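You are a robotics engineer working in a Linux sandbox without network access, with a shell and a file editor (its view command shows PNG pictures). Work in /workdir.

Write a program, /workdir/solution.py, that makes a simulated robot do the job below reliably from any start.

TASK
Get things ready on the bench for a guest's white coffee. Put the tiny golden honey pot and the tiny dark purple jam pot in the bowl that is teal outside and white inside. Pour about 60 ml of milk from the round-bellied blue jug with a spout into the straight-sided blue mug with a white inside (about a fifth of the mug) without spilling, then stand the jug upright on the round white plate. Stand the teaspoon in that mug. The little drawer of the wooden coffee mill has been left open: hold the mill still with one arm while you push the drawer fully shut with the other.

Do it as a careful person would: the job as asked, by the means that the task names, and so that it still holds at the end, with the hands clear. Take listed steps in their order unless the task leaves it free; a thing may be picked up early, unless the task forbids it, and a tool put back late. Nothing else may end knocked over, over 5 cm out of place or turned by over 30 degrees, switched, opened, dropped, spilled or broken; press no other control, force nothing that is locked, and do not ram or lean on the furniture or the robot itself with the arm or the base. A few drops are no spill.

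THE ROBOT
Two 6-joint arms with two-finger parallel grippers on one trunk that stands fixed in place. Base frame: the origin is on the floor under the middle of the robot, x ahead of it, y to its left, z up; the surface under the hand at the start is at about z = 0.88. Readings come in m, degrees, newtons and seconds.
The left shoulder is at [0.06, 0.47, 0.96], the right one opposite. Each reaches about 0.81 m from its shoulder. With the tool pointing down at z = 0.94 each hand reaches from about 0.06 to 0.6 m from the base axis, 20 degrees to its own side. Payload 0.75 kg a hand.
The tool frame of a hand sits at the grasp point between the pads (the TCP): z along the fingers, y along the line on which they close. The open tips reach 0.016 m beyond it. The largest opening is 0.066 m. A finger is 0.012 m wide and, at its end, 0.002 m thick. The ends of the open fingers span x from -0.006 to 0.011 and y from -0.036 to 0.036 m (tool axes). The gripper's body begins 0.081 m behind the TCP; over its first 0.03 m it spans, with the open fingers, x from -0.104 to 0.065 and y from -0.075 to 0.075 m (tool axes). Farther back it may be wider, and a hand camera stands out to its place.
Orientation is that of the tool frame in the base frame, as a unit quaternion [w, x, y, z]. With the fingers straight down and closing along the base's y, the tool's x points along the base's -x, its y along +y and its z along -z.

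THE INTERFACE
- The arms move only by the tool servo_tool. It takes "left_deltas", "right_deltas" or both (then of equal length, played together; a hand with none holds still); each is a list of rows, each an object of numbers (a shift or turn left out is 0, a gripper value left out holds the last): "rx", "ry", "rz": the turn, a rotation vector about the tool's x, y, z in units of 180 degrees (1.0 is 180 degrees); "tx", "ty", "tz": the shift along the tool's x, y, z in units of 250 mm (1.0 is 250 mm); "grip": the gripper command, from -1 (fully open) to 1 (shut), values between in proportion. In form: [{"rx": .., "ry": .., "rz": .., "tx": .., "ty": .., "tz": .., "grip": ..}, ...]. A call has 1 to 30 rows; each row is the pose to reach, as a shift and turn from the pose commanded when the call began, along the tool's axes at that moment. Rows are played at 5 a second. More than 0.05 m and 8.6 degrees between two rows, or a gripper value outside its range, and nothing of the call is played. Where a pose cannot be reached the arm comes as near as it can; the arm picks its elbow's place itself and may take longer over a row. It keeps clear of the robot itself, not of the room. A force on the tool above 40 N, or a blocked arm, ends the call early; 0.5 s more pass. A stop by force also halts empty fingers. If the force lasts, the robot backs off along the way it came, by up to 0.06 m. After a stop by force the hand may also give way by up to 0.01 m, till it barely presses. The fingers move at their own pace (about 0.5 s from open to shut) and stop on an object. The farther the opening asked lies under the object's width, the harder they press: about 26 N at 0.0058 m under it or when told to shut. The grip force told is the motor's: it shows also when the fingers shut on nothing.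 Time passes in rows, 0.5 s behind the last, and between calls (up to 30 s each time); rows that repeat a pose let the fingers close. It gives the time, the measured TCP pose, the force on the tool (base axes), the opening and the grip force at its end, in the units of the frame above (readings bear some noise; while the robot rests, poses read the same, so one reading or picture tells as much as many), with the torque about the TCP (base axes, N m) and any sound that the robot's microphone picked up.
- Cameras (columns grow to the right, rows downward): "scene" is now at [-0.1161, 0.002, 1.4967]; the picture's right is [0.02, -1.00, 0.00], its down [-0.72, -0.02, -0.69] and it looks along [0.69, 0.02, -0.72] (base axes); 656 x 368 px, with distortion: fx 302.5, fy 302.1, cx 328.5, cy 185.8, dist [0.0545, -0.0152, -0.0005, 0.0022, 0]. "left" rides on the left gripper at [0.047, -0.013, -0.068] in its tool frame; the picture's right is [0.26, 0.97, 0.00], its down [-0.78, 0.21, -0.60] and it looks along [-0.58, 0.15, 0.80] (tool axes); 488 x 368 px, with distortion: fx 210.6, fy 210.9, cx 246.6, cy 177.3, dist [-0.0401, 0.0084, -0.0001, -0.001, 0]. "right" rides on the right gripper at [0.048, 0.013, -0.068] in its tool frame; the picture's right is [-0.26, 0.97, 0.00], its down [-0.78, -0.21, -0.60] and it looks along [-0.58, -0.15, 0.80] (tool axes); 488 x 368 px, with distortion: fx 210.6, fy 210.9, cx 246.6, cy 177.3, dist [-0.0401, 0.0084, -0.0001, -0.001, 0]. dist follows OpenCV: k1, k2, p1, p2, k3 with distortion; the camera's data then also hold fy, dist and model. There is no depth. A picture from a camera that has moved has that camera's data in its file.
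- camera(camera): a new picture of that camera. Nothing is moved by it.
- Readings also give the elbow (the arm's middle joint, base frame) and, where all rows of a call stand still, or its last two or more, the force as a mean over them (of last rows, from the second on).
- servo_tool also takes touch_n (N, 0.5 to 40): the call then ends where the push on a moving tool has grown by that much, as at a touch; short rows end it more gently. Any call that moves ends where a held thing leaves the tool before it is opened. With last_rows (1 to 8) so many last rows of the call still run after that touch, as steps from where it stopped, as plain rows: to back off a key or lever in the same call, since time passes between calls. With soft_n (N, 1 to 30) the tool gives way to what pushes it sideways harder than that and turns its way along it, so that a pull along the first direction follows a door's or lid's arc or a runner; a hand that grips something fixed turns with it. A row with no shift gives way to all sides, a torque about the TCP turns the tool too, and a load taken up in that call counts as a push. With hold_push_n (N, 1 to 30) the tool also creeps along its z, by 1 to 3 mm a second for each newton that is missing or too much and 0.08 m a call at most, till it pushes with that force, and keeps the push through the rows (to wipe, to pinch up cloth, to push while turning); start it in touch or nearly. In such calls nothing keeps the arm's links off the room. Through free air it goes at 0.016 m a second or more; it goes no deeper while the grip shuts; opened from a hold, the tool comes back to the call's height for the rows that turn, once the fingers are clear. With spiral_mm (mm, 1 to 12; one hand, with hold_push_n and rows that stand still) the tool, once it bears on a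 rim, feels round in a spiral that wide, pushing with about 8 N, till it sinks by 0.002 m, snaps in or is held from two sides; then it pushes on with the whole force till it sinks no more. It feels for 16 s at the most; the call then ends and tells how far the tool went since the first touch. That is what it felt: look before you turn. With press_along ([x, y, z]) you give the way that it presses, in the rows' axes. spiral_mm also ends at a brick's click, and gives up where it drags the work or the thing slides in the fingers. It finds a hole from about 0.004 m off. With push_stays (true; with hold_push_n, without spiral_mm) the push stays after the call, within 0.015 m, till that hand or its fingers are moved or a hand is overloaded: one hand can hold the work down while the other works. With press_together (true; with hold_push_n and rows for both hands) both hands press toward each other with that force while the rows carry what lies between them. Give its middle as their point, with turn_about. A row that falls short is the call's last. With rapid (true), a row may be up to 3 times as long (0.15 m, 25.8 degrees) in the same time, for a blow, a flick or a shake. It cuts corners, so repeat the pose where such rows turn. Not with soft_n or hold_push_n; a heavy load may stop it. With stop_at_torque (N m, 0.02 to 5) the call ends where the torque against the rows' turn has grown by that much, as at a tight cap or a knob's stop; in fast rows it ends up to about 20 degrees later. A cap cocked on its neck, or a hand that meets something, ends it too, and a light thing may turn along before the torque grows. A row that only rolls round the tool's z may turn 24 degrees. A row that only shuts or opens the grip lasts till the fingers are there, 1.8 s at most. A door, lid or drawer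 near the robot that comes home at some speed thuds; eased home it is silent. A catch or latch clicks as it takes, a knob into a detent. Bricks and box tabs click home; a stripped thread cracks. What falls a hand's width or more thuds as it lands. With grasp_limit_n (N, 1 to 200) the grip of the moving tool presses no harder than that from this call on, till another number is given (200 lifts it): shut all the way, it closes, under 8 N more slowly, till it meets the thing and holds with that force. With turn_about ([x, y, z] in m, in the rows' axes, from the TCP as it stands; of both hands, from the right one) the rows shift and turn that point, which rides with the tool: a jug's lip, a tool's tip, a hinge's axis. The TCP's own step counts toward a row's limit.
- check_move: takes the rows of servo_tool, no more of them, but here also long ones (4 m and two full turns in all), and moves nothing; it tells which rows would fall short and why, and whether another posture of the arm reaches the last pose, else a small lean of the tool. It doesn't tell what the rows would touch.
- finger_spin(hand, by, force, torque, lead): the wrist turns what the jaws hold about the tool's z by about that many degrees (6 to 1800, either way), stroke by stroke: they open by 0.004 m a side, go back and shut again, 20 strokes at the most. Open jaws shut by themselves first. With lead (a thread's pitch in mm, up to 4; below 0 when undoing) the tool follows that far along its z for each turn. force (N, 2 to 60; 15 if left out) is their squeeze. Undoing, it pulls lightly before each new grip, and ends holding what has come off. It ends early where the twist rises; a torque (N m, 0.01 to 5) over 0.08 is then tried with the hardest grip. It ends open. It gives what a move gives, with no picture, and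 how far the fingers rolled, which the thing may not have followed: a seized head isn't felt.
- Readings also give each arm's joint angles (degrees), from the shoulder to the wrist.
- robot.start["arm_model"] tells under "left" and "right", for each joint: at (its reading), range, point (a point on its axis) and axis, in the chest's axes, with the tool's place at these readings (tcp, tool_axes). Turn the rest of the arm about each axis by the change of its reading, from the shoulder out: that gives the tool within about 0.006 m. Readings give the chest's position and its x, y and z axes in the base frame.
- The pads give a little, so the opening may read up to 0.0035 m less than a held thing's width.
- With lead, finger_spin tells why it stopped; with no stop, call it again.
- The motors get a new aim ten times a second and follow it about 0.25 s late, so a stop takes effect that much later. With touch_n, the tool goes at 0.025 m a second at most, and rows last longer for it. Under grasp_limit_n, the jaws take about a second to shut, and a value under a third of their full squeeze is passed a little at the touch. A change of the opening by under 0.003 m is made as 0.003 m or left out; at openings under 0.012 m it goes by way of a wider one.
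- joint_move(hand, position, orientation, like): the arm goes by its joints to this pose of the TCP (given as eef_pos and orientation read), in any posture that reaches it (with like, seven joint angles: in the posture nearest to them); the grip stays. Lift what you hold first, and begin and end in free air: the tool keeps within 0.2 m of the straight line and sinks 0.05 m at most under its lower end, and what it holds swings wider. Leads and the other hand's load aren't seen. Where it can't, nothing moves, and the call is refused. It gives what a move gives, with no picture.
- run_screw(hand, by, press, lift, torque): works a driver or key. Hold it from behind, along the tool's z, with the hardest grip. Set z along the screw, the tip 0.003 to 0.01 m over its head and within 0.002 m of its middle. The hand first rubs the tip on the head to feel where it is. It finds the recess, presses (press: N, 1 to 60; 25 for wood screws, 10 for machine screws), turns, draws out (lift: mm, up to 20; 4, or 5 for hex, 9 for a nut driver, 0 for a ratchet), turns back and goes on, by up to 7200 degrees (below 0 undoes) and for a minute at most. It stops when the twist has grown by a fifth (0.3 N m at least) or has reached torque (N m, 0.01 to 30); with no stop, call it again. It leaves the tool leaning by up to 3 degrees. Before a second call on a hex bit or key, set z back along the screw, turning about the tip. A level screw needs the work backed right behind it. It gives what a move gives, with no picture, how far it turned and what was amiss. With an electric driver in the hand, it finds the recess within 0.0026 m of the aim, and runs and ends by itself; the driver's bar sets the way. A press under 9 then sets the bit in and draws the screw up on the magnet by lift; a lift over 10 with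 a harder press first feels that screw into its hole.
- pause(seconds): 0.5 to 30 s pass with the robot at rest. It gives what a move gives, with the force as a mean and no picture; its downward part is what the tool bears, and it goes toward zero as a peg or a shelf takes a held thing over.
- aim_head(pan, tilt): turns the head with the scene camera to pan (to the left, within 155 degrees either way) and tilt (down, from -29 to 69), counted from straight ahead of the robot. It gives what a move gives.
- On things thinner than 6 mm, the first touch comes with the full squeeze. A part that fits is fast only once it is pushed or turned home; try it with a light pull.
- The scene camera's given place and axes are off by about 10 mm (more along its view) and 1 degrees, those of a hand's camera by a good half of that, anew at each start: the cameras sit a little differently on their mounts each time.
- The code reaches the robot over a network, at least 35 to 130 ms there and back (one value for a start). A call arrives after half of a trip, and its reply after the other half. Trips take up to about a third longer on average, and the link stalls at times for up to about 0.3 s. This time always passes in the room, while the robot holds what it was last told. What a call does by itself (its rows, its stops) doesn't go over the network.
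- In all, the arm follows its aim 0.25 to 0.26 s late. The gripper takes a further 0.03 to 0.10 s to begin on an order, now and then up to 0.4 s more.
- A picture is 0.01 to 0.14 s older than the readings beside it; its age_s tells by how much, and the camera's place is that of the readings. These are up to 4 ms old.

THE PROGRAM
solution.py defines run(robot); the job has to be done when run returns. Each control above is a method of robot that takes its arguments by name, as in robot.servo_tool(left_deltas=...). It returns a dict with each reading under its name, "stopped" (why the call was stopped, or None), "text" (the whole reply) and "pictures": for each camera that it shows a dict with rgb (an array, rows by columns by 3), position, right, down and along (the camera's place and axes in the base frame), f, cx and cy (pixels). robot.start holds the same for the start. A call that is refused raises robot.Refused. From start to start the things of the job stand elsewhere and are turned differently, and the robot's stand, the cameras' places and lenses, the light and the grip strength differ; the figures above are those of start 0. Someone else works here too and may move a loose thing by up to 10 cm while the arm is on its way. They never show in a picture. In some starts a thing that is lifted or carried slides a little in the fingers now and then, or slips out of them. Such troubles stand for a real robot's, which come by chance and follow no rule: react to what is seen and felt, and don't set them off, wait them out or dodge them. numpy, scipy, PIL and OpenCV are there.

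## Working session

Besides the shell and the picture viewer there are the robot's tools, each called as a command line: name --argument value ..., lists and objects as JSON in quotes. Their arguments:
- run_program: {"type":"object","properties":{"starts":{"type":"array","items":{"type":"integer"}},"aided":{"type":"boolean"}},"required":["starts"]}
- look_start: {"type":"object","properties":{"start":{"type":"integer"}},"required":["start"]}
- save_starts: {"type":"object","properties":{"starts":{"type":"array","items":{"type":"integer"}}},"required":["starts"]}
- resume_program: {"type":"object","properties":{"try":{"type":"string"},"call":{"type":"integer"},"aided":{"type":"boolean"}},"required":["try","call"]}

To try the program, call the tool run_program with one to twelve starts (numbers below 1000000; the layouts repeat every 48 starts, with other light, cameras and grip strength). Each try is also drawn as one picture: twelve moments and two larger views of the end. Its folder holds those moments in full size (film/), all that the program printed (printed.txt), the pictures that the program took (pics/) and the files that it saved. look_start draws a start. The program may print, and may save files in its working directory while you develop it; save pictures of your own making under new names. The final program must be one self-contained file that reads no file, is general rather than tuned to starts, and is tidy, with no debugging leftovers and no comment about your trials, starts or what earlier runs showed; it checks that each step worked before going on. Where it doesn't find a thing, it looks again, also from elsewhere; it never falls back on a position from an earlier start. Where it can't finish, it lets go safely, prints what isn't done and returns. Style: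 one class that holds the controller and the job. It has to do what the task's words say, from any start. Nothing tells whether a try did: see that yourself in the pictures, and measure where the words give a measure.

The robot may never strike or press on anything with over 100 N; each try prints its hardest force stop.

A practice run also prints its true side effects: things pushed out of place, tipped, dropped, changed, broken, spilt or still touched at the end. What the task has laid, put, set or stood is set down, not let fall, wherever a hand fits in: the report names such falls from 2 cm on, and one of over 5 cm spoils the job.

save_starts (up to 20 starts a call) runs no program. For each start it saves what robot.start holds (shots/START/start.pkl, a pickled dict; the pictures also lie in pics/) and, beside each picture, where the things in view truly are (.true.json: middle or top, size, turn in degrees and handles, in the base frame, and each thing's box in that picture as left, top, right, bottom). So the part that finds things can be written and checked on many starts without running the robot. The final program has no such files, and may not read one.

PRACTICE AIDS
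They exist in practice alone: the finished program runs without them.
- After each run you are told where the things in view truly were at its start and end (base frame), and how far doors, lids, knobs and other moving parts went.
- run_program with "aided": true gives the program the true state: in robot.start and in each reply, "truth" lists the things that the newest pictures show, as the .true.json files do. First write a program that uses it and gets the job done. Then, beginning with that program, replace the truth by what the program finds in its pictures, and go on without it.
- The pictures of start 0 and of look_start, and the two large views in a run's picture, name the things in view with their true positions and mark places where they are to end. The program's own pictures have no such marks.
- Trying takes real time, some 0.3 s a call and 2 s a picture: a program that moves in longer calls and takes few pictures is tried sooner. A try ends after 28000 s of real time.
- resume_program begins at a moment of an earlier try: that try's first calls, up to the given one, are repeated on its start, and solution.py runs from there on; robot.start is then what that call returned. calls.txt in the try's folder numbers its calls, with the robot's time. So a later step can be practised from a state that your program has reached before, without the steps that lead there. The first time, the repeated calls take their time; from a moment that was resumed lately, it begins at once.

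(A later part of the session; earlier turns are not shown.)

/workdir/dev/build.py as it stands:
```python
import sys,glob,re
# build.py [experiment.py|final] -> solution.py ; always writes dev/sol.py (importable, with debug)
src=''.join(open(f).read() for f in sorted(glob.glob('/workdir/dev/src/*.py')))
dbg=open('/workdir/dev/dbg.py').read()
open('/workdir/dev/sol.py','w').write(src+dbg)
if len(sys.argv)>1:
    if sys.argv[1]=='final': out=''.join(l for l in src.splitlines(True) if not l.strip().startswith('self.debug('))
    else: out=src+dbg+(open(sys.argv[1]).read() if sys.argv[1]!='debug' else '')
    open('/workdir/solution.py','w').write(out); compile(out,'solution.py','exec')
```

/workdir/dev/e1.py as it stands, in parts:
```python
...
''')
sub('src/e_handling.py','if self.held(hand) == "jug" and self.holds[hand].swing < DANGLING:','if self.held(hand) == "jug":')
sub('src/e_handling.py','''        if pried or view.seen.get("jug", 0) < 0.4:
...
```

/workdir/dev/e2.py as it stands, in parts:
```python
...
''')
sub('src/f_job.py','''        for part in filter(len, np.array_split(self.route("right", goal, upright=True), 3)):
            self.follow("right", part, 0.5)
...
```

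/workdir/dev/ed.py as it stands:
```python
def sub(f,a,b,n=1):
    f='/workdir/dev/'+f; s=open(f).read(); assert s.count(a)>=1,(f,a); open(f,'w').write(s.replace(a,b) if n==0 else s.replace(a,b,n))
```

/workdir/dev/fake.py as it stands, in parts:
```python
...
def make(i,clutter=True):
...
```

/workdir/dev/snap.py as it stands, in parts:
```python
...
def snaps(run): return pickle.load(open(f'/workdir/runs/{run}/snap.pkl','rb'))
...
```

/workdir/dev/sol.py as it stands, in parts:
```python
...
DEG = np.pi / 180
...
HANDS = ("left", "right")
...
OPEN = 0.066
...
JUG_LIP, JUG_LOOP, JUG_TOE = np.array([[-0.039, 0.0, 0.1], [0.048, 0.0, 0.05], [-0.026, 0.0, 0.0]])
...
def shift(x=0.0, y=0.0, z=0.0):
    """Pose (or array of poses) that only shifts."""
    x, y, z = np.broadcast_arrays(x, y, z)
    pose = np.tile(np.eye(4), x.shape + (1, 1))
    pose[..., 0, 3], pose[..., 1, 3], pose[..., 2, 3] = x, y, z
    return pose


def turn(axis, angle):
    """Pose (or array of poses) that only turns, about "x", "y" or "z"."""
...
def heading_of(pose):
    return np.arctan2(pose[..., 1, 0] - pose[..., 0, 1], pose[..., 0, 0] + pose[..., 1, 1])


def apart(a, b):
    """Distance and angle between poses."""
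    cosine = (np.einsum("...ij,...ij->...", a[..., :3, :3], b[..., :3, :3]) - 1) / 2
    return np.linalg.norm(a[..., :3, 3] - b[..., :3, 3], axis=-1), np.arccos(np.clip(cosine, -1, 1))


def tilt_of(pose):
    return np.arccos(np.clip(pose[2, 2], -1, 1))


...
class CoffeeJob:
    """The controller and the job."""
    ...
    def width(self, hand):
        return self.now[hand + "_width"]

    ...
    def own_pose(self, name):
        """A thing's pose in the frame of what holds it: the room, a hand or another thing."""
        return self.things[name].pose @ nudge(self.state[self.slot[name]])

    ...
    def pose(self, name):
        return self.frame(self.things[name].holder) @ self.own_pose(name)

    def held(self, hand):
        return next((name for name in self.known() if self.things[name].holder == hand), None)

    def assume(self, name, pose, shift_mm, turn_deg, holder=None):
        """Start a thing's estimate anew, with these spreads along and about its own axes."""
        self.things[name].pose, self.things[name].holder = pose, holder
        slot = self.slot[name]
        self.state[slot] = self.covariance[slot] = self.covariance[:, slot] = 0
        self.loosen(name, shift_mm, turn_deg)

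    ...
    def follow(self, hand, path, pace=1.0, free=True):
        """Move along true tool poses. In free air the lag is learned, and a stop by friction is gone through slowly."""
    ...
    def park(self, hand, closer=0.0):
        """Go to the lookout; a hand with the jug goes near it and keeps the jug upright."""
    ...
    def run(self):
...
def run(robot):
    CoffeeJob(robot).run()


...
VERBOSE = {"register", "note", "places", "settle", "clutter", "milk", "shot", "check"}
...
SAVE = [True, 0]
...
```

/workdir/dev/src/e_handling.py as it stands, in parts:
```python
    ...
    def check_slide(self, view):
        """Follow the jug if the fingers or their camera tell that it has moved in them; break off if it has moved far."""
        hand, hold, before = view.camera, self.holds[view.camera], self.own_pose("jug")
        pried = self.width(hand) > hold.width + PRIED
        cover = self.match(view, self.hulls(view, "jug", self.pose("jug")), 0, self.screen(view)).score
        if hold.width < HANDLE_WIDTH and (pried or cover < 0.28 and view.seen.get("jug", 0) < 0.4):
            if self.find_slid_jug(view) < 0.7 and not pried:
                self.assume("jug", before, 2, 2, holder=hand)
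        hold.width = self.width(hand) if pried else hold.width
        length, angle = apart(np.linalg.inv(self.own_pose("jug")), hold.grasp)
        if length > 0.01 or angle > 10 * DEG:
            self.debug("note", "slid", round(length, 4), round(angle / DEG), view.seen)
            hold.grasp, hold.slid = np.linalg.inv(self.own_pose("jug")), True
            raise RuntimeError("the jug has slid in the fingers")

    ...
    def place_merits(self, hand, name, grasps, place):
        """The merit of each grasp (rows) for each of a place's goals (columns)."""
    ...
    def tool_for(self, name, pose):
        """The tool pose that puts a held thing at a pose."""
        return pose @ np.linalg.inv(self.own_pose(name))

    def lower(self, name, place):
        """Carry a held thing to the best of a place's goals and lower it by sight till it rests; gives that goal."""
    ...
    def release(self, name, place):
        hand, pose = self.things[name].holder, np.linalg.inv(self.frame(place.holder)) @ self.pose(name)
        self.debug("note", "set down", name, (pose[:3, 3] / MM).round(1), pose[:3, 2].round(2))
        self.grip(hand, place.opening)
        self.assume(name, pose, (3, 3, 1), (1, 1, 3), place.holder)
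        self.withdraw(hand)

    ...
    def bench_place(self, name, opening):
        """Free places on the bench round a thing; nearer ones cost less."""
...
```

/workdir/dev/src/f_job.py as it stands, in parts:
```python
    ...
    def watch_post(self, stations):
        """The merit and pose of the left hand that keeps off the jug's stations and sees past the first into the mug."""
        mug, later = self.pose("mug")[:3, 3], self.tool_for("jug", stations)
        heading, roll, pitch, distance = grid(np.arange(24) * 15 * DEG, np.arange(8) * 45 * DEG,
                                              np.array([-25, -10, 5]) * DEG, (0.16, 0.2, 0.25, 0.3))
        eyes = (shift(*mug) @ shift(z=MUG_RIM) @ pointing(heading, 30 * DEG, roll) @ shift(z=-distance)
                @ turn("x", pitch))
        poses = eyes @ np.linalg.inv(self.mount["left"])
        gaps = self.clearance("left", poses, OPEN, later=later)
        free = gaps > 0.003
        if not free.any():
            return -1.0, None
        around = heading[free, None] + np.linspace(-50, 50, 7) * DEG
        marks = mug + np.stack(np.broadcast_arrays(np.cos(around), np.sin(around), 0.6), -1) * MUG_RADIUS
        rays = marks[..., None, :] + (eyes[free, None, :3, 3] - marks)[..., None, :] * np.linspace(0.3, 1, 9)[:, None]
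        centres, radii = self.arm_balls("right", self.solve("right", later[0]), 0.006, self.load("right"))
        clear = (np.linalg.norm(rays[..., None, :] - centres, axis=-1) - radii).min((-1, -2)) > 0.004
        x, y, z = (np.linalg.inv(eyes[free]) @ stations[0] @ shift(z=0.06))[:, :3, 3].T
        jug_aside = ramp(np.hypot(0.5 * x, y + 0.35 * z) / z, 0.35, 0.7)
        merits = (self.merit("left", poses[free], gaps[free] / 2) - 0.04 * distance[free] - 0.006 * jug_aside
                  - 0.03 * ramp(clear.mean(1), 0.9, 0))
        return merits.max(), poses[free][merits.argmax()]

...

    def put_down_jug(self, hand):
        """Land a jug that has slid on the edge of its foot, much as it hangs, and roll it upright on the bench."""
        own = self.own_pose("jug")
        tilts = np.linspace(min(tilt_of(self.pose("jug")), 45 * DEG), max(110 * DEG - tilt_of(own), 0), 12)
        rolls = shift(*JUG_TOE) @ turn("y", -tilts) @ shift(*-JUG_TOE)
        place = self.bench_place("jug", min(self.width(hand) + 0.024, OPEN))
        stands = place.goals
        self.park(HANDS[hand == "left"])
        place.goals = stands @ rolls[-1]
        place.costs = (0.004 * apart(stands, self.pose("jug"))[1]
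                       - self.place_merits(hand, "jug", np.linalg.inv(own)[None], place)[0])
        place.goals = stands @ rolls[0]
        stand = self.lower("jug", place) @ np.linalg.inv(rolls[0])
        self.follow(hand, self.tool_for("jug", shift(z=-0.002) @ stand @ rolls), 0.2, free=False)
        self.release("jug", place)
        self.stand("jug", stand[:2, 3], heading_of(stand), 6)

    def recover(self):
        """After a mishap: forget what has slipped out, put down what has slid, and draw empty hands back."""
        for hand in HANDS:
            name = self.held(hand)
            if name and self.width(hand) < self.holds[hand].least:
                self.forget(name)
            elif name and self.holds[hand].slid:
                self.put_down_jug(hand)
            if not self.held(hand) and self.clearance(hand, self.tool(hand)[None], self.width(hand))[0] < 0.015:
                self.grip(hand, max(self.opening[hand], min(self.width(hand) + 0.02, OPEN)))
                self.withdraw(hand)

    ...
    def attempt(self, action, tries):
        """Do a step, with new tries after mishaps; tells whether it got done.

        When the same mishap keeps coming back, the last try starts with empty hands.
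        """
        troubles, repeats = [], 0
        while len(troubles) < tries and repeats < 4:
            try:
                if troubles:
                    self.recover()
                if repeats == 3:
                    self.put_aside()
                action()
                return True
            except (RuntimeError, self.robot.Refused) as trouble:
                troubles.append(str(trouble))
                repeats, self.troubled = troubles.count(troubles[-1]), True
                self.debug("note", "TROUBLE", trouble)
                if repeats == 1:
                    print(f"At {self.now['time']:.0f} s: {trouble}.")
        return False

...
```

```bash
cd /workdir/dev; cat > /tmp/e.py <<'E'
from ed import sub
sub('src/e_handling.py','''        if length > 0.01 or angle > 10 * DEG:
''','''        if length > 0.01 or angle > (8 if pried else 16) * DEG:
''')
s=open('src/f_job.py').read()
a=s.index('    def put_down_jug'); b=s.index('    def recover')
s=s[:a]+'''    def put_down_jug(self, hand):
        """Land a jug that has slid on the edge of its foot, as it hangs if there is room, and roll it upright."""
        own = self.own_pose("jug")
        tilts = np.linspace(min(tilt_of(self.pose("jug")), 45 * DEG), max(110 * DEG - tilt_of(own), 0), 13)
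        rolls = shift(*JUG_TOE) @ turn("y", -tilts) @ shift(*-JUG_TOE)
        self.park(HANDS[hand == "left"])
        place = self.bench_place("jug", min(self.width(hand) + 0.024, OPEN))
        stands, costs, first = place.goals, 0.004 * apart(place.goals, self.pose("jug"))[1], -1
        for step in range(12, -1, -3):
            place.goals, place.costs = stands @ rolls[step], 0.0
            merits = self.place_merits(hand, "jug", np.linalg.inv(own)[None], place)[0]
            free = merits > -0.5
            if free.any():
                stands, costs, first = stands[free], costs[free] - merits[free] / 4, step
        place.goals, place.costs = stands @ rolls[first], costs
        stand = self.lower("jug", place) @ np.linalg.inv(rolls[first])
        self.follow(hand, self.tool_for("jug", shift(z=-0.002) @ stand @ rolls[first:]), 0.2, free=False)
        self.release("jug", place)
        self.stand("jug", stand[:2, 3], heading_of(stand), 6)

'''+s[b:]
s=s.replace('''            if free.any():
                stands, costs, first = stands[free], costs[free] - merits[free] / 4, step
''','''            if not free.any():
                break
            stands, costs, first = stands[free], costs[free] - merits[free] / 4, step
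''')
open('src/f_job.py','w').write(s)
E
PYTHONPATH=. python3 /tmp/e.py; python3 build.py debug; cat fake.py t_job.py; cat x_go.py
```

```text
# kinematic stand-in for the robot: checks planning on true layouts, no pictures
from t_find import *
import sol
class Fake:
    class Refused(Exception): pass
    def __init__(s,i):
        s.start=load(i); s.r=dict(s.start); s.t=0; s.calls=0; s.cmd={}; s.J=None; s.rows=0; s.minq=99; s.maxtilt=0
    def setq(s,h,q): s.r=dict(s.r); s.r[h+'_joint angles']=np.insert(q*SENSE[h]/DEG,2,0).tolist(); s.r['stopped']=None; s.r['time']=round(s.t,1); s.calls+=1; s.minq=min(s.minq,q[2]/DEG); return s.r
    def joint_move(s,hand,position,orientation,like):
        q=np.delete(like,2)*DEG*SENSE[hand]; s.cmd[hand]=s.J.read_tool(hand,q); s.t+=2; return s.setq(hand,q)
    def servo_tool(s,**k):
        h='left' if 'left_deltas' in k else 'right'; rows=k[h+'_deltas']; assert 1<=len(rows)<=30
        P=np.array([np.eye(4)]+[nudge(np.r_[np.array([r['tx'],r['ty'],r['tz']])*.25,np.array([r['rx'],r['ry'],r['rz']])*np.pi]) for r in rows])
        l,a=apart(P[1:],P[:-1]); assert l.max()<.05 and a.max()<8.6*DEG,(l.max(),a.max()/DEG)
        s.cmd[h]=s.cmd[h]@P[-1]; s.t+=.6+.2*len(rows); w=.033*(1-rows[-1]['grip'])
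        if w<.001:
            tip=(s.J.tool(h)@shift(*TIP))[:3,3]; w=0
            for n,o,r,ww in (('jug',(0,0,.078),.012,.059),('jug',(.039,0,.053),.01,.006),('honey',(0,0,.017),.01,.04),('jam',(0,0,.017),.01,.04),('spoon',(-.065,0,.003),.04,.006),('mill',(0,0,.155),.06,.003),('mill',(0,0,.104),.09,.01)):
                if np.linalg.norm((s.J.pose(n)@shift(*o))[:3,3]-tip)<r: w=ww
        s.r[h+'_width']=w
        return s.setq(h,s.last(h))
    def pause(s,seconds): s.t+=seconds; return s.r
    def aim_head(s,pan,tilt): s.r=dict(s.r); s.r['head pan, tilt']=[pan,tilt]; return s.r
def make(i,clutter=True):
    R=Fake(i); J=CoffeeJob(R); R.J=J; T=truth(i)
    for n in NAMES: J.assume(n,truepose(n,T),0,0)
    J.assume('drawer',shift(y=-.06),0,0,'mill')
    J.mount={h:np.linalg.inv(J.read_tool(h,J.joints(h)))@np.r_[np.array([R.start['pictures'][h][k] for k in('right','down','along','position')]).T,[[0,0,0,1]]] for h in HANDS}
    if clutter:
        v=J.view('scene',R.start['pictures']['scene']); J.register(v); J.map_clutter(v)
    play=J.play
    def play2(h,c,**k): R.last=lambda h:c[-1]; play(h,c,**k)
    J.play=play2; J.lag=lambda h,q,r:np.zeros(6)
    J.glance=lambda *a:None; J.survey=lambda *a:[J.park(h) for h in HANDS]; J.look=lambda *a,**k:Record(seen=dict.fromkeys(J.things,1),gone=[])
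    def pause(seconds): R.t+=seconds; R.maxtilt=max(R.maxtilt,tilt_of(J.pose('jug'))/DEG); return R.r
    R.pause=pause; J.milk_in_mug=lambda *a:max(0,(R.maxtilt-61)*4.2)
    J.lettering=J.streak_in_mug=lambda *a:1; J.view=lambda *a:None; J.register=lambda *a:Record(seen={},gone=[])
    J.begin=lambda:[J.place_joints(h,J.solve(h,J.lookout(h))) for h in HANDS]
    return J,R
from fake import *
import sys,io,contextlib
sol.VERBOSE.clear(); sol.VERBOSE.add('note'); sol.SAVE[0]=False
ids=[int(a) for a in sys.argv[1:] if a!='v'] or range(48)
for i in ids:
    J,R=make(i); t=time.process_time(); o=io.StringIO()
    with contextlib.redirect_stdout(o): J.run()
    L=o.getvalue().splitlines()
    if 'v' in sys.argv: print('\n'.join(L))
    pick=lambda k:[l.split(k)[1] for l in L if k in l]
    n=lambda k,c:' '.join(x.strip()[:c] for x in pick(k))
    print(i,f"t={R.t:.0f} cpu={time.process_time()-t:.0f} q3={R.minq:.0f}",'J',n('choose jug',1),n('pour plan',21).split(']')[0],'U',n('upright stand',20),'S',n('choose spoon',13),'M',n('mill plan',9)[:20],*sorted(set(pick('TROUBLE'))),*['LIFT'+x for x in pick('lift off')],L[-1] if L[-1]!='All done.' else '',flush=True)
    if 0: print(i,f"t={R.t:.0f} cpu={time.process_time()-t:.0f} q3={R.minq:.0f}",'jug',[x.split()[0] for x in pick('choose jug')],[x[:22] for x in pick('pour plan')],'spoon',[x[:14] for x in pick('choose spoon')],'mill',[x[:14] for x in pick('mill plan')],sorted(set(pick('TROUBLE'))),L[-1] if L[-1]!='All done.' else '',flush=True)
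def run(robot):
    J=restored(robot); h="right"
    J.things["jug"].taken_from=J.pose("jug")[:3,3].copy()
    recommand(J,"right",[0,0,0,1,1,1]); recommand(J,"left",[0,0,1,1,1,1]); J.map_clutter(J.view("scene"))
    J.robot.watch="jug"
    for step in (J.pour_milk,J.put_jug): say("RESULT",J.attempt(step,7))
```

```bash
cd /workdir/dev; export OMP_NUM_THREADS=1; cat > t_slid.py <<'E'
from fake import *
import sys,io,contextlib
sol.VERBOSE.clear(); sol.VERBOSE.add('note'); sol.SAVE[0]=False
when,ang=int(sys.argv[1]),float(sys.argv[2])
for i in map(int,sys.argv[3:]):
    J,R=make(i); o=io.StringIO(); n=[0]; cj=J.check_jug
    def check():
        n[0]+=1
        if n[0]==when:
            own=J.own_pose('jug'); c=(own@shift(.055,0,.085))[:3,3]
            own=shift(z=.02*(ang>20))@shift(*c)@turn('y',-ang*DEG)@shift(*-c)@own
            J.assume('jug',own,0,0,'right'); J.holds['right'].slid=True; raise RuntimeError('slid')
        cj()
    J.check_jug=check
    with contextlib.redirect_stdout(o): J.run()
    L=o.getvalue().splitlines()
    print(i,f"t={R.t:.0f}",*[l.split('TROUBLE')[1] for l in L if 'TROUBLE' in l],L[-1],flush=True)
E
(python3 t_slid.py 5 17 10 12 18 20 0 1 2 3 23 37 42 47 > /tmp/h1.txt 2>&1 & python3 t_slid.py 1 35 10 12 18 20 0 1 2 3 23 37 42 47 > /tmp/h2.txt 2>&1; wait); cat /tmp/h1.txt /tmp/h2.txt
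```

```text
10 t=299  slid All done.
12 t=316  slid All done.
18 t=313  slid All done.
20 t=322  slid All done.
0 t=278  slid All done.
1 t=250  slid All done.
2 t=261  slid All done.
3 t=314  slid All done.
23 t=283  slid All done.
37 t=279  slid All done.
42 t=257  slid All done.
47 t=300  slid All done.
Traceback (most recent call last):
  File "/workdir/dev/t_slid.py", line 15, in <module>
    with contextlib.redirect_stdout(o): J.run()
                                        ~~~~~^^
  File "/workdir/dev/sol.py", line 1885, in run
    if not self.attempt(step, 7):
           ~~~~~~~~~~~~^^^^^^^^^
  File "/workdir/dev/sol.py", line 1854, in attempt
    action()
    ~~~~~~^^
  File "/workdir/dev/sol.py", line 1607, in pour_milk
    self.take_jug()
    ~~~~~~~~~~~~~^^
  File "/workdir/dev/sol.py", line 1481, in take_jug
    if self.things["jug"].holder not in HANDS and merits(self.pose("jug")[None]).max() > least:
                                                         ~~~~~~~~~^^^^^^^
  File "/workdir/dev/sol.py", line 313, in pose
    return self.frame(self.things[name].holder) @ self.own_pose(name)
                                                  ~~~~~~~~~~~~~^^^^^^
  File "/workdir/dev/sol.py", line 307, in own_pose
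    return self.things[name].pose @ nudge(self.state[self.slot[name]])
           ~~~~~~~~~~~~~~~~~~~~~~~^~~~~~~~~~~~~~~~~~~~~~~~~~~~~~~~~~~~
ValueError: matmul: Input operand 0 does not have enough dimensions (has 0, gufunc core with signature (n?,k),(k,m?)->(n?,m?) requires 1)
```

```bash
cd /workdir/dev; export OMP_NUM_THREADS=1; cat > /tmp/e.py <<'E'
from ed import sub
sub('fake.py',"        if w<.001:\n","        if w<.001 and s.J.held(h): w=s.r[h+'_width']\n        elif w<.001:\n")
sub('src/f_job.py',"except (RuntimeError, self.robot.Refused) as trouble:","except (RuntimeError, ValueError, self.robot.Refused) as trouble:")
E
PYTHONPATH=. python3 /tmp/e.py; python3 build.py debug; (python3 t_slid.py 1 35 10 12 18 20 0 1 > /tmp/h1.txt 2>&1 & python3 t_slid.py 1 35 2 3 23 37 42 47 > /tmp/h2.txt 2>&1; wait); cat /tmp/h1.txt /tmp/h2.txt; grep -n -B12 -A12 "stopped in row" ../runs/052_start251/log.txt | cut -c1-200
```

```text
10 t=265  slid All done.
12 t=285  slid All done.
18 t=348  slid All done.
20 t=294  slid All done.
0 t=256  slid All done.
1 t=228  slid All done.
2 t=229  slid All done.
3 t=282  slid All done.
23 t=265  slid All done.
37 t=255  slid All done.
42 t=233  slid All done.
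47 t=281  slid All done.
241-      #159 servo l n=1 t=191.1 p=[0.2683, -0.1109, 0.9007] w=0.0259 g=0.0 F=[-9.1, 21.9, -0.7] q=[66, 38, 70, 18, 44, -27] 
242-    settle left [0.1 0.1 0.1] [[0.2, -0.1, 0.0, 0.5, 0.5, 0.2], [0.2, -0.0, 0.0, 0.1, 0.1, -0.3]]
243-  [59] t=191.1 cpu=15 left spoon:0.62 GONE mug
244-    settle left [-0.4  0.3  0.3] [[0.2, -0.1, 0.0, 0.5, 0.5, 0.2], [0.2, -0.0, 0.0, 0.1, 0.1, -0.3]]
245-      #161 servo l n=1 t=192.4 p=[0.2666, -0.1122, 0.9007] w=0.0074 g=33.5 F=[-6.2, 14.7, 0.8] q=[66, 38, 69, 18, 44, -27] 
246- t=192.4 gripped spoon 0.0074 33.5
247-      #162 servo l n=3 t=193.6 p=[0.264, -0.1137, 0.929] w=0.0074 g=33.0 F=[0.3, 1.4, -9.1] q=[67, 37, 66, 17, 48, -26] 
248-  [60] t=193.6 cpu=16 left mug:0.55 spoon:0.93 
249-      #164 servo l n=30 t=200.6 p=[0.4132, -0.0818, 1.1223] w=0.007 g=33.1 F=[-9.4, 23.5, -4.8] q=[70, 33, 57, -68, 51, -115] 
250-      #165 servo l n=10 t=203.2 p=[0.3735, -0.1511, 1.0918] w=0.007 g=33.0 F=[-9.5, 32.7, -10.9] q=[71, 42, 39, -39, 49, -145] 
251-    settle left [-0.8 -3.1 -6.3] [[0.2, 0.8, 0.0, 0.6, 0.7, 0.7], [-0.2, 0.2, -1.0, -0.6, 0.1, -0.1]]
252-  [61] t=203.2 cpu=16 left drawer:0.46 mill:0.89 
253:      #167 servo l n=1 t=204.6 p=[0.3702, -0.147, 1.1001] w=0.007 g=33.5 F=[-8.2, 30.0, -8.8] q=[71, 41, 40, -39, 49, -144] stopped in row 1 (left hand): the force on the tool passed its limit at 
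254-      #168 joint l n=0 t=205.4 p=[0.3695, -0.1473, 1.099] w=0.007 g=33.3 F=[7.3, -26.0, 7.3] q=[71, 41, 40, -39, 49, -144]  stops so far: 1, the hardest at 40 N
255-      #169 servo l n=1 t=206.3 p=[0.3699, -0.1492, 1.0966] w=0.007 g=32.8 F=[-9.9, 30.4, -9.4] q=[71, 41, 40, -39, 49, -144]  stops so far: 1, the hardest at 40 N
256-    settle left [-3.  -1.1 -2.3] [[0.1, 0.6, 0.0, 0.1, 0.7, 0.2], [-0.2, 0.2, -0.5, -0.6, -0.2, -0.1]]
257-      #170 servo l n=8 t=208.7 p=[0.3747, -0.1461, 1.0141] w=0.007 g=33.0 F=[0.3, -1.7, 4.6] q=[71, 41, 57, -52, 38, -127]  stops so far: 1, the hardest at 40 N
258-      #171 servo l n=1 t=209.5 p=[0.3748, -0.1462, 1.011] w=0.007 g=32.9 F=[0.8, -3.2, 5.5] q=[71, 41, 57, -52, 38, -127]  stops so far: 1, the hardest at 40 N
259-    settle left [1.8 0.3 1.2] [[0.3, 0.6, -0.8, -0.7, 0.7, 0.2], [0.0, 0.2, -0.5, -0.6, 0.0, 0.5]]
260-  [62] t=209.5 cpu=16 left drawer:0.29 mill:0.64 plate:0.99 
261-      #173 servo l n=1 t=210.6 p=[0.3772, -0.1459, 1.0078] w=0.007 g=32.4 F=[-8.6, 21.7, -0.5] q=[71, 41, 57, -52, 38, -127]  stops so far: 1, the hardest at 40 N
262-      #174 servo l n=1 t=211.4 p=[0.3791, -0.1452, 1.0062] w=0.007 g=33.2 F=[-8.5, 23.9, -1.9] q=[71, 42, 56, -52, 38, -127]  stops so far: 1, the hardest at 40 N
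263-    settle left [-0.1 -0.4  0.2] [[0.1, 0.2, -0.8, -0.3, 0.1, 0.2], [0.0, 0.2, 0.0, -0.5, 0.0, 0.2]]
264-      #175 servo l n=3 t=212.6 p=[0.3788, -0.1424, 0.9872] w=0.007 g=33.4 F=[1.9, -6.3, 5.3] q=[70, 42, 59, -54, 36, -124]  stops so far: 1, the hardest at 40 N
265- t=212.6 set down spoon [-0.3  8.9 23.3] [ 0.5  -0.87  0.01]
```

```bash
cd /workdir/dev; cat build.py; cat src/a_head.py src/b_state.py
```

```text
import sys,glob,re
# build.py [experiment.py|final] -> solution.py ; always writes dev/sol.py (importable, with debug)
src=''.join(open(f).read() for f in sorted(glob.glob('/workdir/dev/src/*.py')))
dbg=open('/workdir/dev/dbg.py').read()
open('/workdir/dev/sol.py','w').write(src+dbg)
if len(sys.argv)>1:
    if sys.argv[1]=='final': out=''.join(l for l in src.splitlines(True) if not l.strip().startswith('self.debug('))
    else: out=src+dbg+(open(sys.argv[1]).read() if sys.argv[1]!='debug' else '')
    open('/workdir/solution.py','w').write(out); compile(out,'solution.py','exec')
"""Get the bench ready for a guest's white coffee with a two-armed robot.

Every thing of the job is a small 3-D model. Its outline is fitted to the pictures, and one
Kalman filter holds the things' poses together with the errors of the cameras and the arms.
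Grasps and paths are chosen by inverse kinematics and a clearance check on those models.
Lengths are in metres and angles in radians unless a name or a comment says otherwise.
"""
from itertools import product
from types import SimpleNamespace as Record

import cv2
import numpy as np
from scipy.sparse.csgraph import dijkstra
from scipy.spatial.transform import Rotation

MM = 0.001
DEG = np.pi / 180
BENCH = 0.88
HANDS = ("left", "right")

# The arms. Joint angles are kept in the right arm's sense of turning.
SHOULDER = {"left": np.array([0.06, 0.47, 0.96]), "right": np.array([0.06, -0.47, 0.96])}
SENSE = {"left": np.array([-1, 1, 1, -1, 1, -1]), "right": np.ones(6)}
UPPER_ARM, ELBOW_SET, FOREARM, HAND = 0.30585, 11.23 * DEG, 0.3, 0.2
JOINT_LOW = np.array([-170, -100, 18, -168, 12, -171]) * DEG
JOINT_HIGH = np.array([170, 67, 172, 168, 123, 171]) * DEG
OPEN = 0.066
TIP = np.array([0.0025, 0.0, 0.016])

# Balls (x, y, z, radius in mm, tool frame) that cover a finger from its pad, and the hand;
# radii of balls along the forearm from the elbow, and along the upper arm.
FINGER_BALLS = np.array([[2.5, 1, 11, 5], [2.5, 3, 1, 7], [2, 6, -14, 10], [2, 10, -34, 15],
                         [0, 13, -60, 22]]) * MM
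HAND_BALLS = np.array([[0, y, -103, 27] for y in (-52, -26, 0, 26, 52)]
                      + [[47, 0, -76, 26], [42, 0, -102, 24], [-82, 0, -108, 30], [-45, 0, -110, 22],
                         [0, 0, -140, 38], [0, 0, -172, 36], [0, 0, -200, 42]]) * MM
LINK_RADII = np.array([60, 50, 40, 32, 32, 38, 35, 35, 40, 55]) * MM

# The jug's outer radius over its height and the middle line of its handle (mm); measures of the things.
JUG_WALL = [(25, 0), (30, 8), (33.4, 20), (36.7, 33), (36.5, 46), (33.2, 60), (30.6, 70),
            (28.8, 80), (29.6, 90), (30.6, 100)]
JUG_HANDLE = [(26, 0, 87), (52, 0, 89), (68, 0, 79), (71.4, 0, 62), (59.4, 0, 41.5), (35.5, 0, 24)]
JUG_LIP, JUG_LOOP, JUG_TOE = np.array([[-0.039, 0.0, 0.1], [0.048, 0.0, 0.05], [-0.026, 0.0, 0.0]])
MUG_RADIUS, MUG_FLOOR, MUG_RIM = 0.0333, 0.006, 0.088
HOPPER_RADIUS, HOPPER_RIM = 0.053, 0.165
MILL_CORNER, MILL_LID, DRAWER_FRONT, DRAWER_TRAVEL = 0.084, 0.104, 0.063, 0.076
BOWL_FLOOR, PLATE_FLOOR = 0.009, 0.005
SPOON_TIP = np.array([0.0227, 0.0, 0.0104])
MILK_ML = 60
REST_TILT = 36 * DEG
ROOM = 0.014
HANDLE_WIDTH = 0.016
PRIED = 0.0007


def ramp(x, zero, one):
    return np.clip((x - zero) / (one - zero), 0, 1)


def shift(x=0.0, y=0.0, z=0.0):
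    """Pose (or array of poses) that only shifts."""
    x, y, z = np.broadcast_arrays(x, y, z)
    pose = np.tile(np.eye(4), x.shape + (1, 1))
    pose[..., 0, 3], pose[..., 1, 3], pose[..., 2, 3] = x, y, z
    return pose


def turn(axis, angle):
    """Pose (or array of poses) that only turns, about "x", "y" or "z"."""
    i, j = {"x": (1, 2), "y": (2, 0), "z": (0, 1)}[axis]
    pose = np.tile(np.eye(4), np.shape(angle) + (1, 1))
    pose[..., i, i] = pose[..., j, j] = np.cos(angle)
    pose[..., j, i] = np.sin(angle)
    pose[..., i, j] = -np.sin(angle)
    return pose


def nudge(vector):
    """Pose from a shift and a rotation vector."""
    pose = np.eye(4)
    pose[:3, :3] = cv2.Rodrigues(np.array(vector[3:6], float))[0]
    pose[:3, 3] = vector[:3]
    return pose


def pointing(heading, lean, roll=0.0):
    """Tool that leans from straight down toward a heading; it closes level at roll 0 and pi."""
    return turn("z", heading) @ turn("y", np.pi - np.asarray(lean)) @ turn("z", roll)


def fingertips(x, z, heading, lean, roll):
    """Tool that points so, with the middle of its fingertips at x and z."""
    return shift(x, 0.0, z) @ pointing(heading, lean, roll) @ shift(*-TIP)


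def moved(pose, points):
    return points @ np.swapaxes(pose[..., :3, :3], -1, -2) + pose[..., None, :3, 3]


def heading_of(pose):
    return np.arctan2(pose[..., 1, 0] - pose[..., 0, 1], pose[..., 0, 0] + pose[..., 1, 1])


def apart(a, b):
    """Distance and angle between poses."""
    cosine = (np.einsum("...ij,...ij->...", a[..., :3, :3], b[..., :3, :3]) - 1) / 2
    return np.linalg.norm(a[..., :3, 3] - b[..., :3, 3], axis=-1), np.arccos(np.clip(cosine, -1, 1))


def tilt_of(pose):
    return np.arccos(np.clip(pose[2, 2], -1, 1))


def grid(*axes):
    """All combinations of the axes' values, as one flat array for each axis."""
    return np.array(list(product(*axes)), float).T


def ring(radius, z, count=32):
    angle = np.arange(count) * 2 * np.pi / count
    return np.c_[radius * np.cos(angle), radius * np.sin(angle), np.full(count, z)]


def lathe(colour, rings):
    return [(colour, np.r_[low, high]) for low, high in zip(rings, rings[1:])]


def block(colour, xs, ys, zs):
    return [(colour, np.array(list(product(xs, ys, zs)), float))]


def tube(colour, path, radius):
    ball = np.r_[ring(0.7, -0.7, 8), ring(1, 0, 8), ring(0.7, 0.7, 8), [[0, 0, 1], [0, 0, -1]]]
    return lathe(colour, [ball * radius + point for point in path])


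def thing_models():
    """The things of the job, in mm, with their feet at z = 0.

    pieces: convex, coloured point sets in drawing order ("any" hides and has no colour).
    solids: upright rounded boxes (x, y, half x, half y, rounding, bottom, top, wall if hollow).
    balls: balls (x, y, z, radius) that cover the thing while it is carried.
    blob: colour, height and radius of the patch by which the thing is first spotted.
    turns: how many headings to try; a handle, the spoon's bowl and the crank point along x.
    """
    def rings(wall):
        return [ring(*point) for point in wall]

    def pot(colour):
        return Record(
            pieces=lathe(colour, rings([(18.1, 1), (19.6, 32)]))
            + lathe("any", rings([(20.5, 32), (20.5, 40.5)])) + [("white", ring(19.3, 41))],
            solids=[(0, 0, 0, 0, 21, 0, 41)], balls=[(0, 0, 14, 23), (0, 0, 28, 23)],
            blob=("white", 41, 19), turns=1)

    jug = rings(JUG_WALL)
    for points in jug:
        side = np.arctan2(points[:, 1], -points[:, 0])
        points[:, 0] -= 8.5 * np.exp(-(side / 0.33) ** 2) * ramp(points[:, 2], 70, 100) ** 2
    mug_handle = [(38, 0, 73), (60, 0, 72), (68.3, 0, 64), (69, 0, 36.5), (61, 0, 25), (40, 0, 18)]
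    drawer_handle = [(-20, -60, 50), (-20, -80, 50), (-13, -88, 50), (13, -88, 50), (20, -80, 50),
                     (20, -60, 50)]
    models = {
        "plate": Record(
            pieces=[("white", ring(110.2, 18, 48))],
            solids=[(0, 0, 0, 0, 110, 0, 22)], blob=("white", 18, 110), turns=1),
        "bowl": Record(
            pieces=lathe("teal", rings([(30, 0), (49, 12), (59, 28), (66.7, 45), (72, 62)]))
            + [("white", ring(69.5, 62))],
            solids=[(0, 0, 0, 0, 73, 40, 63, 11), (0, 0, 0, 0, 66, 22, 40, 15), (0, 0, 0, 0, 55, 0, 22, 13)],
            blob=("white", 62, 70), turns=1),
        "mug": Record(
            pieces=tube("blue", mug_handle, (4.6, 5.5, 4.6))
            + lathe("blue", rings([(34, 0), (37.6, 6), (38.6, 87.5)])) + [("white", ring(35.2, 87.5))],
            solids=[(0, 0, 0, 0, 39, 0, 88, 4), (55, 0, 15, 0, 6, 14, 78)],
            blob=("white", 88, 35), turns=24),
        "jug": Record(
            pieces=tube("blue", JUG_HANDLE, (3.8, 6.5, 3.8)) + lathe("blue", jug)
            + [("any", ring(25, 100))],
            solids=[(0, 0, 0, 0, 37, 0, 64), (-4, 0, 4, 0, 31, 64, 100), (50, 0, 19, 0, 7, 20, 94)],
            balls=[(0, 0, 21, 33), (0, 0, 40, 37), (0, 0, 62, 32), (0, 0, 85, 33), (56, 0, 74, 21), (50, 0, 44, 20)],
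            blob=("blue", 55, 45), turns=24),
        "mill": Record(
            pieces=block("wood", (-74, 74), (-74, 74), (0, 10))
            + block("wood", (-59.3, 59.3), (-59.3, 59.3), (10, 99))
            + block("wood", (-66.5, 66.5), (-66.5, 66.5), (99, 108.3))
            + lathe("any", rings([(16, 112), (42.7, 129), (53.5, 165)])) + [("gold", ring(53.5, 165))]
            + tube("any", [(0, 60, 110), (0, 60, 180), (0, 0, 188), (0, 0, 198), (85, 0, 198)], 7)
            + tube("any", [(85, 0, 210), (85, 0, 238)], 13),
            solids=[(0, 0, 75, 75, 0, 0, 11), (0, 0, 60, 60, 0, 0, 99), (0, 0, 67, 67, 0, 99, 109),
                    (0, 60, 0, 0, 7, 109, 190), (0, 30, 0, 30, 7, 178, 194), (0, 0, 0, 0, 9, 109, 206),
                    (42, 0, 42, 0, 8, 191, 205), (85, 0, 0, 0, 14, 200, 255),
                    (0, 0, 0, 0, 54, 150, 165, 4), (0, 0, 0, 0, 49, 125, 150, 5)],
            blob=("wood", 60, 80), turns=24),
        "drawer": Record(
            pieces=block("wood", (-43.9, 43.9), (-57.5, 0), (21.7, 72.3))
            + tube("any", drawer_handle, 4),
            solids=[(0, -29, 44, 29, 0, 21, 73), (0, -75, 21, 14, 4, 45, 55)], blob=None, turns=1),
        "honey": pot("gold"),
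        "jam": pot("purple"),
        "spoon": Record(
            pieces=[("steel", np.array([[-116.4, -4.4, 3], [-116.4, 4.4, 3], [-22, -2.1, 13], [-22, 2.1, 13]])),
                    ("steel", ring(1, 10.4) * (22.7, 14, 1))],
            solids=[(-46, 0, 58, 0, 13, 0, 14)],
            balls=[(7, 0, 8, 16), (-8, 0, 8, 15)] + [(x, 0, 8, 8) for x in range(-30, -115, -14)],
            blob=("steel", 10, 16), turns=48),
    }
    for name, model in models.items():
        model.sure = 0.3
        model.pieces = [(colour, points * MM) for colour, points in model.pieces]
        model.solids = np.array([(solid + (0,))[:8] for solid in model.solids]) * MM
        model.balls = np.array(getattr(model, "balls", [])) * MM
    return models


class CoffeeJob:
    """The controller and the job."""

    def __init__(self, robot):
        self.robot = robot
        self.now = robot.start
        self.random = np.random.default_rng(0)
        self.things = thing_models()
        self.clutter = None
        self.bench_front = np.inf
        self.gain = {}
        self.bench_colour = {}
        self.mount = {}
        self.last_view = {}
        self.uncalibrated = set(HANDS)
        self.doubted = set()
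        self.missed = {}
        self.troubled = False
        self.command = {}
        self.opening = {hand: OPEN for hand in HANDS}
        self.holds = {}
        self.rising = {hand: np.ones(6, bool) for hand in HANDS}
        self.trim = {hand: np.zeros((2, 6)) for hand in HANDS}
        self.stretched = 43 * DEG
        self.poured = Record(ml=0.0, last=0.0, tilt=46 * DEG)

        def spread(shift_mm, turn_deg):
            return np.r_[np.broadcast_to(shift_mm, 3) * MM, np.broadcast_to(turn_deg, 3) * DEG]

        blocks = {"scene": spread((6, 6, 12), 0.8)}
        for hand in HANDS:
            blocks[hand] = spread((4.5, 4.5, 7), 0.5)
            blocks[hand + " base"] = spread(2.5, 0.5)
            blocks[hand + " joints"] = np.array([0.8, 0.7, 0.8, 2.5, 1.8, 1.5]) * DEG
        for name, thing in self.things.items():
            blocks[name] = spread(1, 1)
            thing.pose, thing.holder = None, None
        self.slot = {name: np.arange(6 * i, 6 * i + 6) for i, name in enumerate(blocks)}
        self.state = np.zeros(6 * len(blocks))
        self.covariance = np.diag(np.concatenate(list(blocks.values())) ** 2)

    # ------------------------------------------------------------------ kinematics and state

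    def joints(self, hand):
        return np.delete(self.now[hand + "_joint angles"], 2) * DEG * SENSE[hand]

    def width(self, hand):
        return self.now[hand + "_width"]

    @staticmethod
    def links(base, q):
        """Elbow frame and tool pose of an arm that stands on a base pose."""
        elbow = base @ turn("z", q[..., 0]) @ turn("y", q[..., 1] + ELBOW_SET) @ shift(z=UPPER_ARM)
        elbow = elbow @ turn("y", q[..., 2] - ELBOW_SET)
        wrist = elbow @ shift(z=FOREARM) @ turn("z", q[..., 3]) @ turn("y", q[..., 4])
        return elbow, wrist @ turn("z", q[..., 5]) @ shift(z=HAND)

    def read_tool(self, hand, q):
        """Tool pose as the robot itself reckons it."""
        return self.links(shift(*SHOULDER[hand]), q)[1]

    def base(self, hand):
        return shift(*SHOULDER[hand]) @ nudge(self.state[self.slot[hand + " base"]])

    def tool(self, hand, q=None):
        """True tool pose at the joint readings q, by the calibration so far."""
        q = self.joints(hand) if q is None else q
        return self.links(self.base(hand), q + self.state[self.slot[hand + " joints"]])[1]

    def solve(self, hand, poses):
        """Joint readings that give true tool poses; NaN where the arm doesn't reach."""
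        local = np.linalg.inv(self.base(hand)) @ poses
        x, y, z = np.moveaxis((local @ shift(z=-HAND))[..., :3, 3], -1, 0)
        square = x * x + y * y + z * z
        bend = np.arccos(np.clip((square - UPPER_ARM ** 2 - FOREARM ** 2) / (2 * UPPER_ARM * FOREARM), -1, 1))
        lift = np.arctan2(np.hypot(x, y), z) - np.arctan2(FOREARM * np.sin(bend), UPPER_ARM + FOREARM * np.cos(bend))
        waist = np.arctan2(y, x)
        wrist = turn("y", -lift - bend) @ turn("z", -waist) @ local
        q = np.stack([waist, lift - ELBOW_SET, bend + ELBOW_SET,
                      np.arctan2(wrist[..., 1, 2], wrist[..., 0, 2]),
                      np.arccos(np.clip(wrist[..., 2, 2], -1, 1)),
                      np.arctan2(wrist[..., 2, 1], -wrist[..., 2, 0])], -1)
        q = q - self.state[self.slot[hand + " joints"]]
        return np.where(((q > JOINT_LOW) & (q < JOINT_HIGH)).all(-1, keepdims=True), q, np.nan)

    def known(self):
        return [name for name, thing in self.things.items()
                if thing.pose is not None and self.things.get(thing.holder, thing).pose is not None]

    def own_pose(self, name):
        """A thing's pose in the frame of what holds it: the room, a hand or another thing."""
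        return self.things[name].pose @ nudge(self.state[self.slot[name]])

    def frame(self, holder):
        return np.eye(4) if holder is None else self.tool(holder) if holder in HANDS else self.pose(holder)

    def pose(self, name):
        return self.frame(self.things[name].holder) @ self.own_pose(name)

    def held(self, hand):
        return next((name for name in self.known() if self.things[name].holder == hand), None)

    def assume(self, name, pose, shift_mm, turn_deg, holder=None):
        """Start a thing's estimate anew, with these spreads along and about its own axes."""
        self.things[name].pose, self.things[name].holder = pose, holder
        slot = self.slot[name]
        self.state[slot] = self.covariance[slot] = self.covariance[:, slot] = 0
        self.loosen(name, shift_mm, turn_deg)

    def forget(self, name):
        self.things[name].pose = self.things[name].holder = None

    def loosen(self, name, shift_mm, turn_deg):
        spread = np.r_[np.broadcast_to(shift_mm, 3) * MM, np.broadcast_to(turn_deg, 3) * DEG]
        self.covariance[self.slot[name], self.slot[name]] += spread ** 2 + 1e-12

    def sensitivity(self, pose_of, names):
        """How a pose shifts and turns in the room with the named blocks of the state."""
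        back = np.linalg.inv(pose_of())
        result = np.zeros((6, len(self.state)))
        for i in np.concatenate([self.slot[name] for name in names]):
            self.state[i] += 1e-6
            step = pose_of() @ back
            self.state[i] -= 1e-6
            result[:, i] = np.r_[step[:3, 3], step[2, 1], step[0, 2], step[1, 0]] / 1e-6
        return result

    def blocks_of(self, name):
        """The blocks of the state on which the pose of a camera or a thing depends."""
        holder = name if name in HANDS else self.things[name].holder if name in self.things else None
        if holder in HANDS:
            return [name, holder + " base", holder + " joints"]
        return [name] if holder is None else [name, holder]
```

```bash
cd /workdir/dev; export OMP_NUM_THREADS=1; cat > t_mill.py <<'E'
from snap import *
for run in sys.argv[1:]:
    S=snaps(run); L=open(f'/workdir/runs/{run}/log.txt').read().splitlines()
    k=[i for i,l in enumerate(L) if 'mill plan' in l]
    if not k: continue
    t0=float(L[k[0]].split()[0][2:]); J=CoffeeJob(Record(start=S[0]['now'])); out=[]; m0=None
    tg=[float(l.split()[0][2:]) for l in L if 'gripped mill' in l][0]; last=None
    for s,s2 in zip(S,S[1:]):
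        if s['now']['time']>t0 and s['now']['time']!=s2['now']['time'] or s is S[-2]:
            J.state=s2['state']; J.things['mill'].pose=s2['things']['mill'][0]; m=J.pose('mill')
            if m0 is None: m0=m
            d=np.linalg.inv(m0)@m; out.append(('G' if s['now']['time']==tg else '')+s['camera'][0]+f"{d[0,3]*1e3:.0f},{d[1,3]*1e3:.0f}/{heading_of(d)/DEG:.0f}")
    print(run[-3:],L[k[0]].split('plan')[1][:60],'\n    ',' '.join(out))
E
python3 t_mill.py $(cd ../runs; ls -d 052_*)
```

```text
250  0.015 left [[0.282, -0.076, -0.956], [-0.053, 0.012, 0.168] 
     l-0,0/0 l0,0/0 l-0,-0/1 Gl0,1/-1 r-1,-2/3 l-1,-2/3 l-1,-2/3 l-2,-0/2 l-2,-0/2 l-2,-0/2 l-2,-0/2 l-2,-0/2 l-2,-0/2 l-2,-0/2 l-2,0/2 l-2,2/2 l-1,3/3
251  0.0287 left [[0.253, 0.146, -0.956], [-0.045, -0.029, 0.168 
     l0,0/0 l-1,-0/0 l-1,-1/1 Gl-3,1/3 r-3,-0/3 l-4,1/4 l-5,1/5 l-5,2/5 l-5,2/6 l-5,2/6 l-5,2/6 l-5,2/6 l-6,2/6 l-7,4/7 l-6,5/7
252  0.0264 left [[0.207, 0.207, -0.956], [-0.036, -0.04, 0.168] 
     l0,0/0 l0,-0/0 l0,-0/0 Gl1,-3/-2 r1,-4/-1 l1,-4/-2 l2,-3/-2 l2,-3/-1 l2,-3/-2 l2,-3/-2 l2,-3/-2 l2,-3/-2 l2,-3/-2 l2,-2/-2 l2,-2/-2 l2,-2/-2 l3,-2/-2
253  0.0222 right [[-0.458, -0.276, -0.845], [0.03, 0.045, 0.167 
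     r0,0/-0 r-0,0/-0 r-1,0/-0 Gr0,-1/1 l1,0/3 l1,1/4 r1,-0/2 r1,-0/2 r2,-0/2 r2,0/2 r2,0/2 r2,0/2 r2,0/3 r2,2/3 l1,1/3
254  0.0257 left [[0.716, -0.509, -0.478], [-0.034, -0.04, 0.162 
     l0,-0/-0 l0,-0/-0 l0,-0/-0 Gl0,-0/-0 r-2,1/-3 r-1,-1/-5 l-1,-1/-5 l-1,-1/-5 l-1,-1/-5 l-1,-1/-5 l-1,-1/-5 l-1,-1/-5 l-1,-1/-5 l-1,-1/-5 l-1,-1/-5 l-1,-1/-5 l-1,-1/-5 l-1,-1/-5 l1,5/-5
255  0.027 left [[0.533, 0.509, -0.676], [-0.046, 0.027, 0.165]] 
     l0,0/-0 l-0,-0/-0 l-0,0/0 Gl1,-1/2 r4,-3/-1 r6,-1/-2 l4,-2/-1 l4,-1/1 l4,-1/1 l5,-2/2 l5,-2/3 l6,-2/3 l6,-3/3 l6,-3/3 l6,-2/4 l7,-2/4 l7,-2/4 l7,-1/5 l5,1/1
256  0.0266 left [[0.146, 0.253, -0.956], [-0.025, -0.048, 0.168 
     l0,0/0 l-0,-0/0 l0,-1/1 Gl-0,-2/2 r0,-1/1 l-0,-1/2 l-0,-1/2 l-0,-1/3 l-0,-1/2 l-0,-1/2 l-0,-1/2 l-0,-1/2 l-0,-1/2 l-0,-1/2 l-0,-1/2 l-0,-1/2 l0,-1/1
257  0.0256 left [[0.533, -0.175, -0.828], [-0.038, -0.038, 0.16 
     l0,0/0 l-0,-0/0 l-1,1/0 Gl-2,-0/0 r-1,1/-1 r-1,-1/-4 l-1,-1/-4 l0,-2/-4 l0,-2/-4 l1,-2/-5 l1,-2/-5 l1,-2/-5 l1,-2/-5 l1,-2/-5 l1,-1/-6 l1,1/-5 l1,3/-5
258  0.0249 left [[0.417, 0.374, -0.828], [0.014, -0.052, 0.167] 
     l0,0/0 l-0,-0/-0 l-0,-0/-0 Gl-0,-1/0 r-2,-1/-0 l-1,-1/-0 l-1,-1/-0 l-1,-1/-0 l-1,-1/-0 l-1,-1/-0 l-0,-1/-0 l0,-0/-0 l0,-0/-0 l-1,-0/-0 l-1,0/-0 l-1,1/-0 l-2,1/-0 l-2,2/-0
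259  0.0254 left [[0.259, 0.282, -0.924], [0.001, -0.054, 0.168] 
     l0,0/0 l-0,0/-0 l-0,1/-0 Gl0,-0/-1 r2,3/0 l1,1/-1 l1,0/-0 l0,0/-0 l0,0/-1 l0,1/-1 l0,1/-1 l0,1/-0 l0,1/-1 l-0,1/-0 l-0,1/-0 l-0,1/-0 l0,1/-0
260  0.0266 left [[0.146, 0.253, -0.956], [-0.025, -0.048, 0.168 
     l0,-0/-0 l-0,-0/0 l-0,-1/1 Gl-2,-1/3 r-0,-0/4 r-2,2/4 l-4,-0/5 l-4,0/5 l-4,1/5 l-4,1/5 l-4,0/5 l-4,0/5 l-4,0/5 l-4,0/5 l-4,0/5 l-4,1/5 l-6,2/6 l-6,2/6 l-6,3/6
261  0.0287 left [[0.253, 0.146, -0.956], [-0.045, -0.029, 0.168 
     l0,0/-0 l-0,-0/-0 l-0,-0/-0 Gl-2,-1/0 r-0,-1/-0 l-1,-1/0 l-1,-1/1 l-1,-1/1 l-1,-1/1 l-1,-1/1 l-1,-1/1 l-1,-1/1 l-1,-1/1 l-2,-0/1 l-2,2/2 l-1,2/2
```

```bash
cd /workdir/dev; python3 build.py final; python3 -m pyflakes ../solution.py 2>&1 | head; wc -l ../solution.py; awk 'length>120' ../solution.py | wc -l; awk 'length>125 {print FILENAME": "FNR": "length}' ../solution.py; grep -n "debug\|sure\b" ../solution.py; python3 - <<'E'
import ast
src=open('/workdir/solution.py').read(); T=ast.parse(src)
for f in ast.walk(T):
    if isinstance(f,ast.FunctionDef):
        st={n.id for n in ast.walk(f) if isinstance(n,ast.Name) and isinstance(n.ctx,ast.Store)}|{a.arg for a in f.args.args}
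        ld={n.id for n in ast.walk(f) if isinstance(n,ast.Name) and isinstance(n.ctx,ast.Load)}
        u=st-ld-{'_'}
        if u: print('unused',f.name,u)
        import re
        if len(re.findall(r'\b'+f.name+r'\b',src))<2: print('never called',f.name)
for n in T.body:
    if isinstance(n,ast.Assign):
        for x in ast.walk(n.targets[0]):
            if isinstance(x,ast.Name) and len(re.findall(r'\b'+x.id+r'\b',src))<2: print('const',x.id)
for a in set(re.findall(r'self\.(\w+)',src)):
    if len(re.findall(r'\b'+a+r'\b',src))<2: print('attr',a)
print([f.name for f in ast.walk(T) if isinstance(f,ast.FunctionDef) and not ast.get_docstring(f)])
E
```

```text
python3.13: No module named pyflakes
1866 ../solution.py
15
../solution.py: 377: 130
../solution.py: 470: 128
../solution.py: 590: 127
../solution.py: 856: 126
209:        model.sure = 0.3
810:        if best is None or best.score < thing.sure:
1564:        """Tip the jug so far, let the milk run, tip it back and measure what the mug holds."""
unused thing_models {'name'}
never called __init__
['ramp', 'moved', 'heading_of', 'tilt_of', 'ring', 'lathe', 'block', 'tube', 'run', 'rings', 'pot', '__init__', 'joints', 'width', 'base', 'known', 'frame', 'pose', 'held', 'forget', 'loosen', 'camera_pose', 'project', 'sample', 'paint', 'others', 'set_drawer', 'drawer_gap', 'load', 'reach', 'grip', 'release', 'set_down', 'plate_place', 'check_jug', 'tip_jug', 'before_push', 'begin', 'finish', 'run', 'spread', 'cut', 'total', 'matched', 'fitted', 'attempt', 'passable', 'over', 'merits', 'merits']
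```

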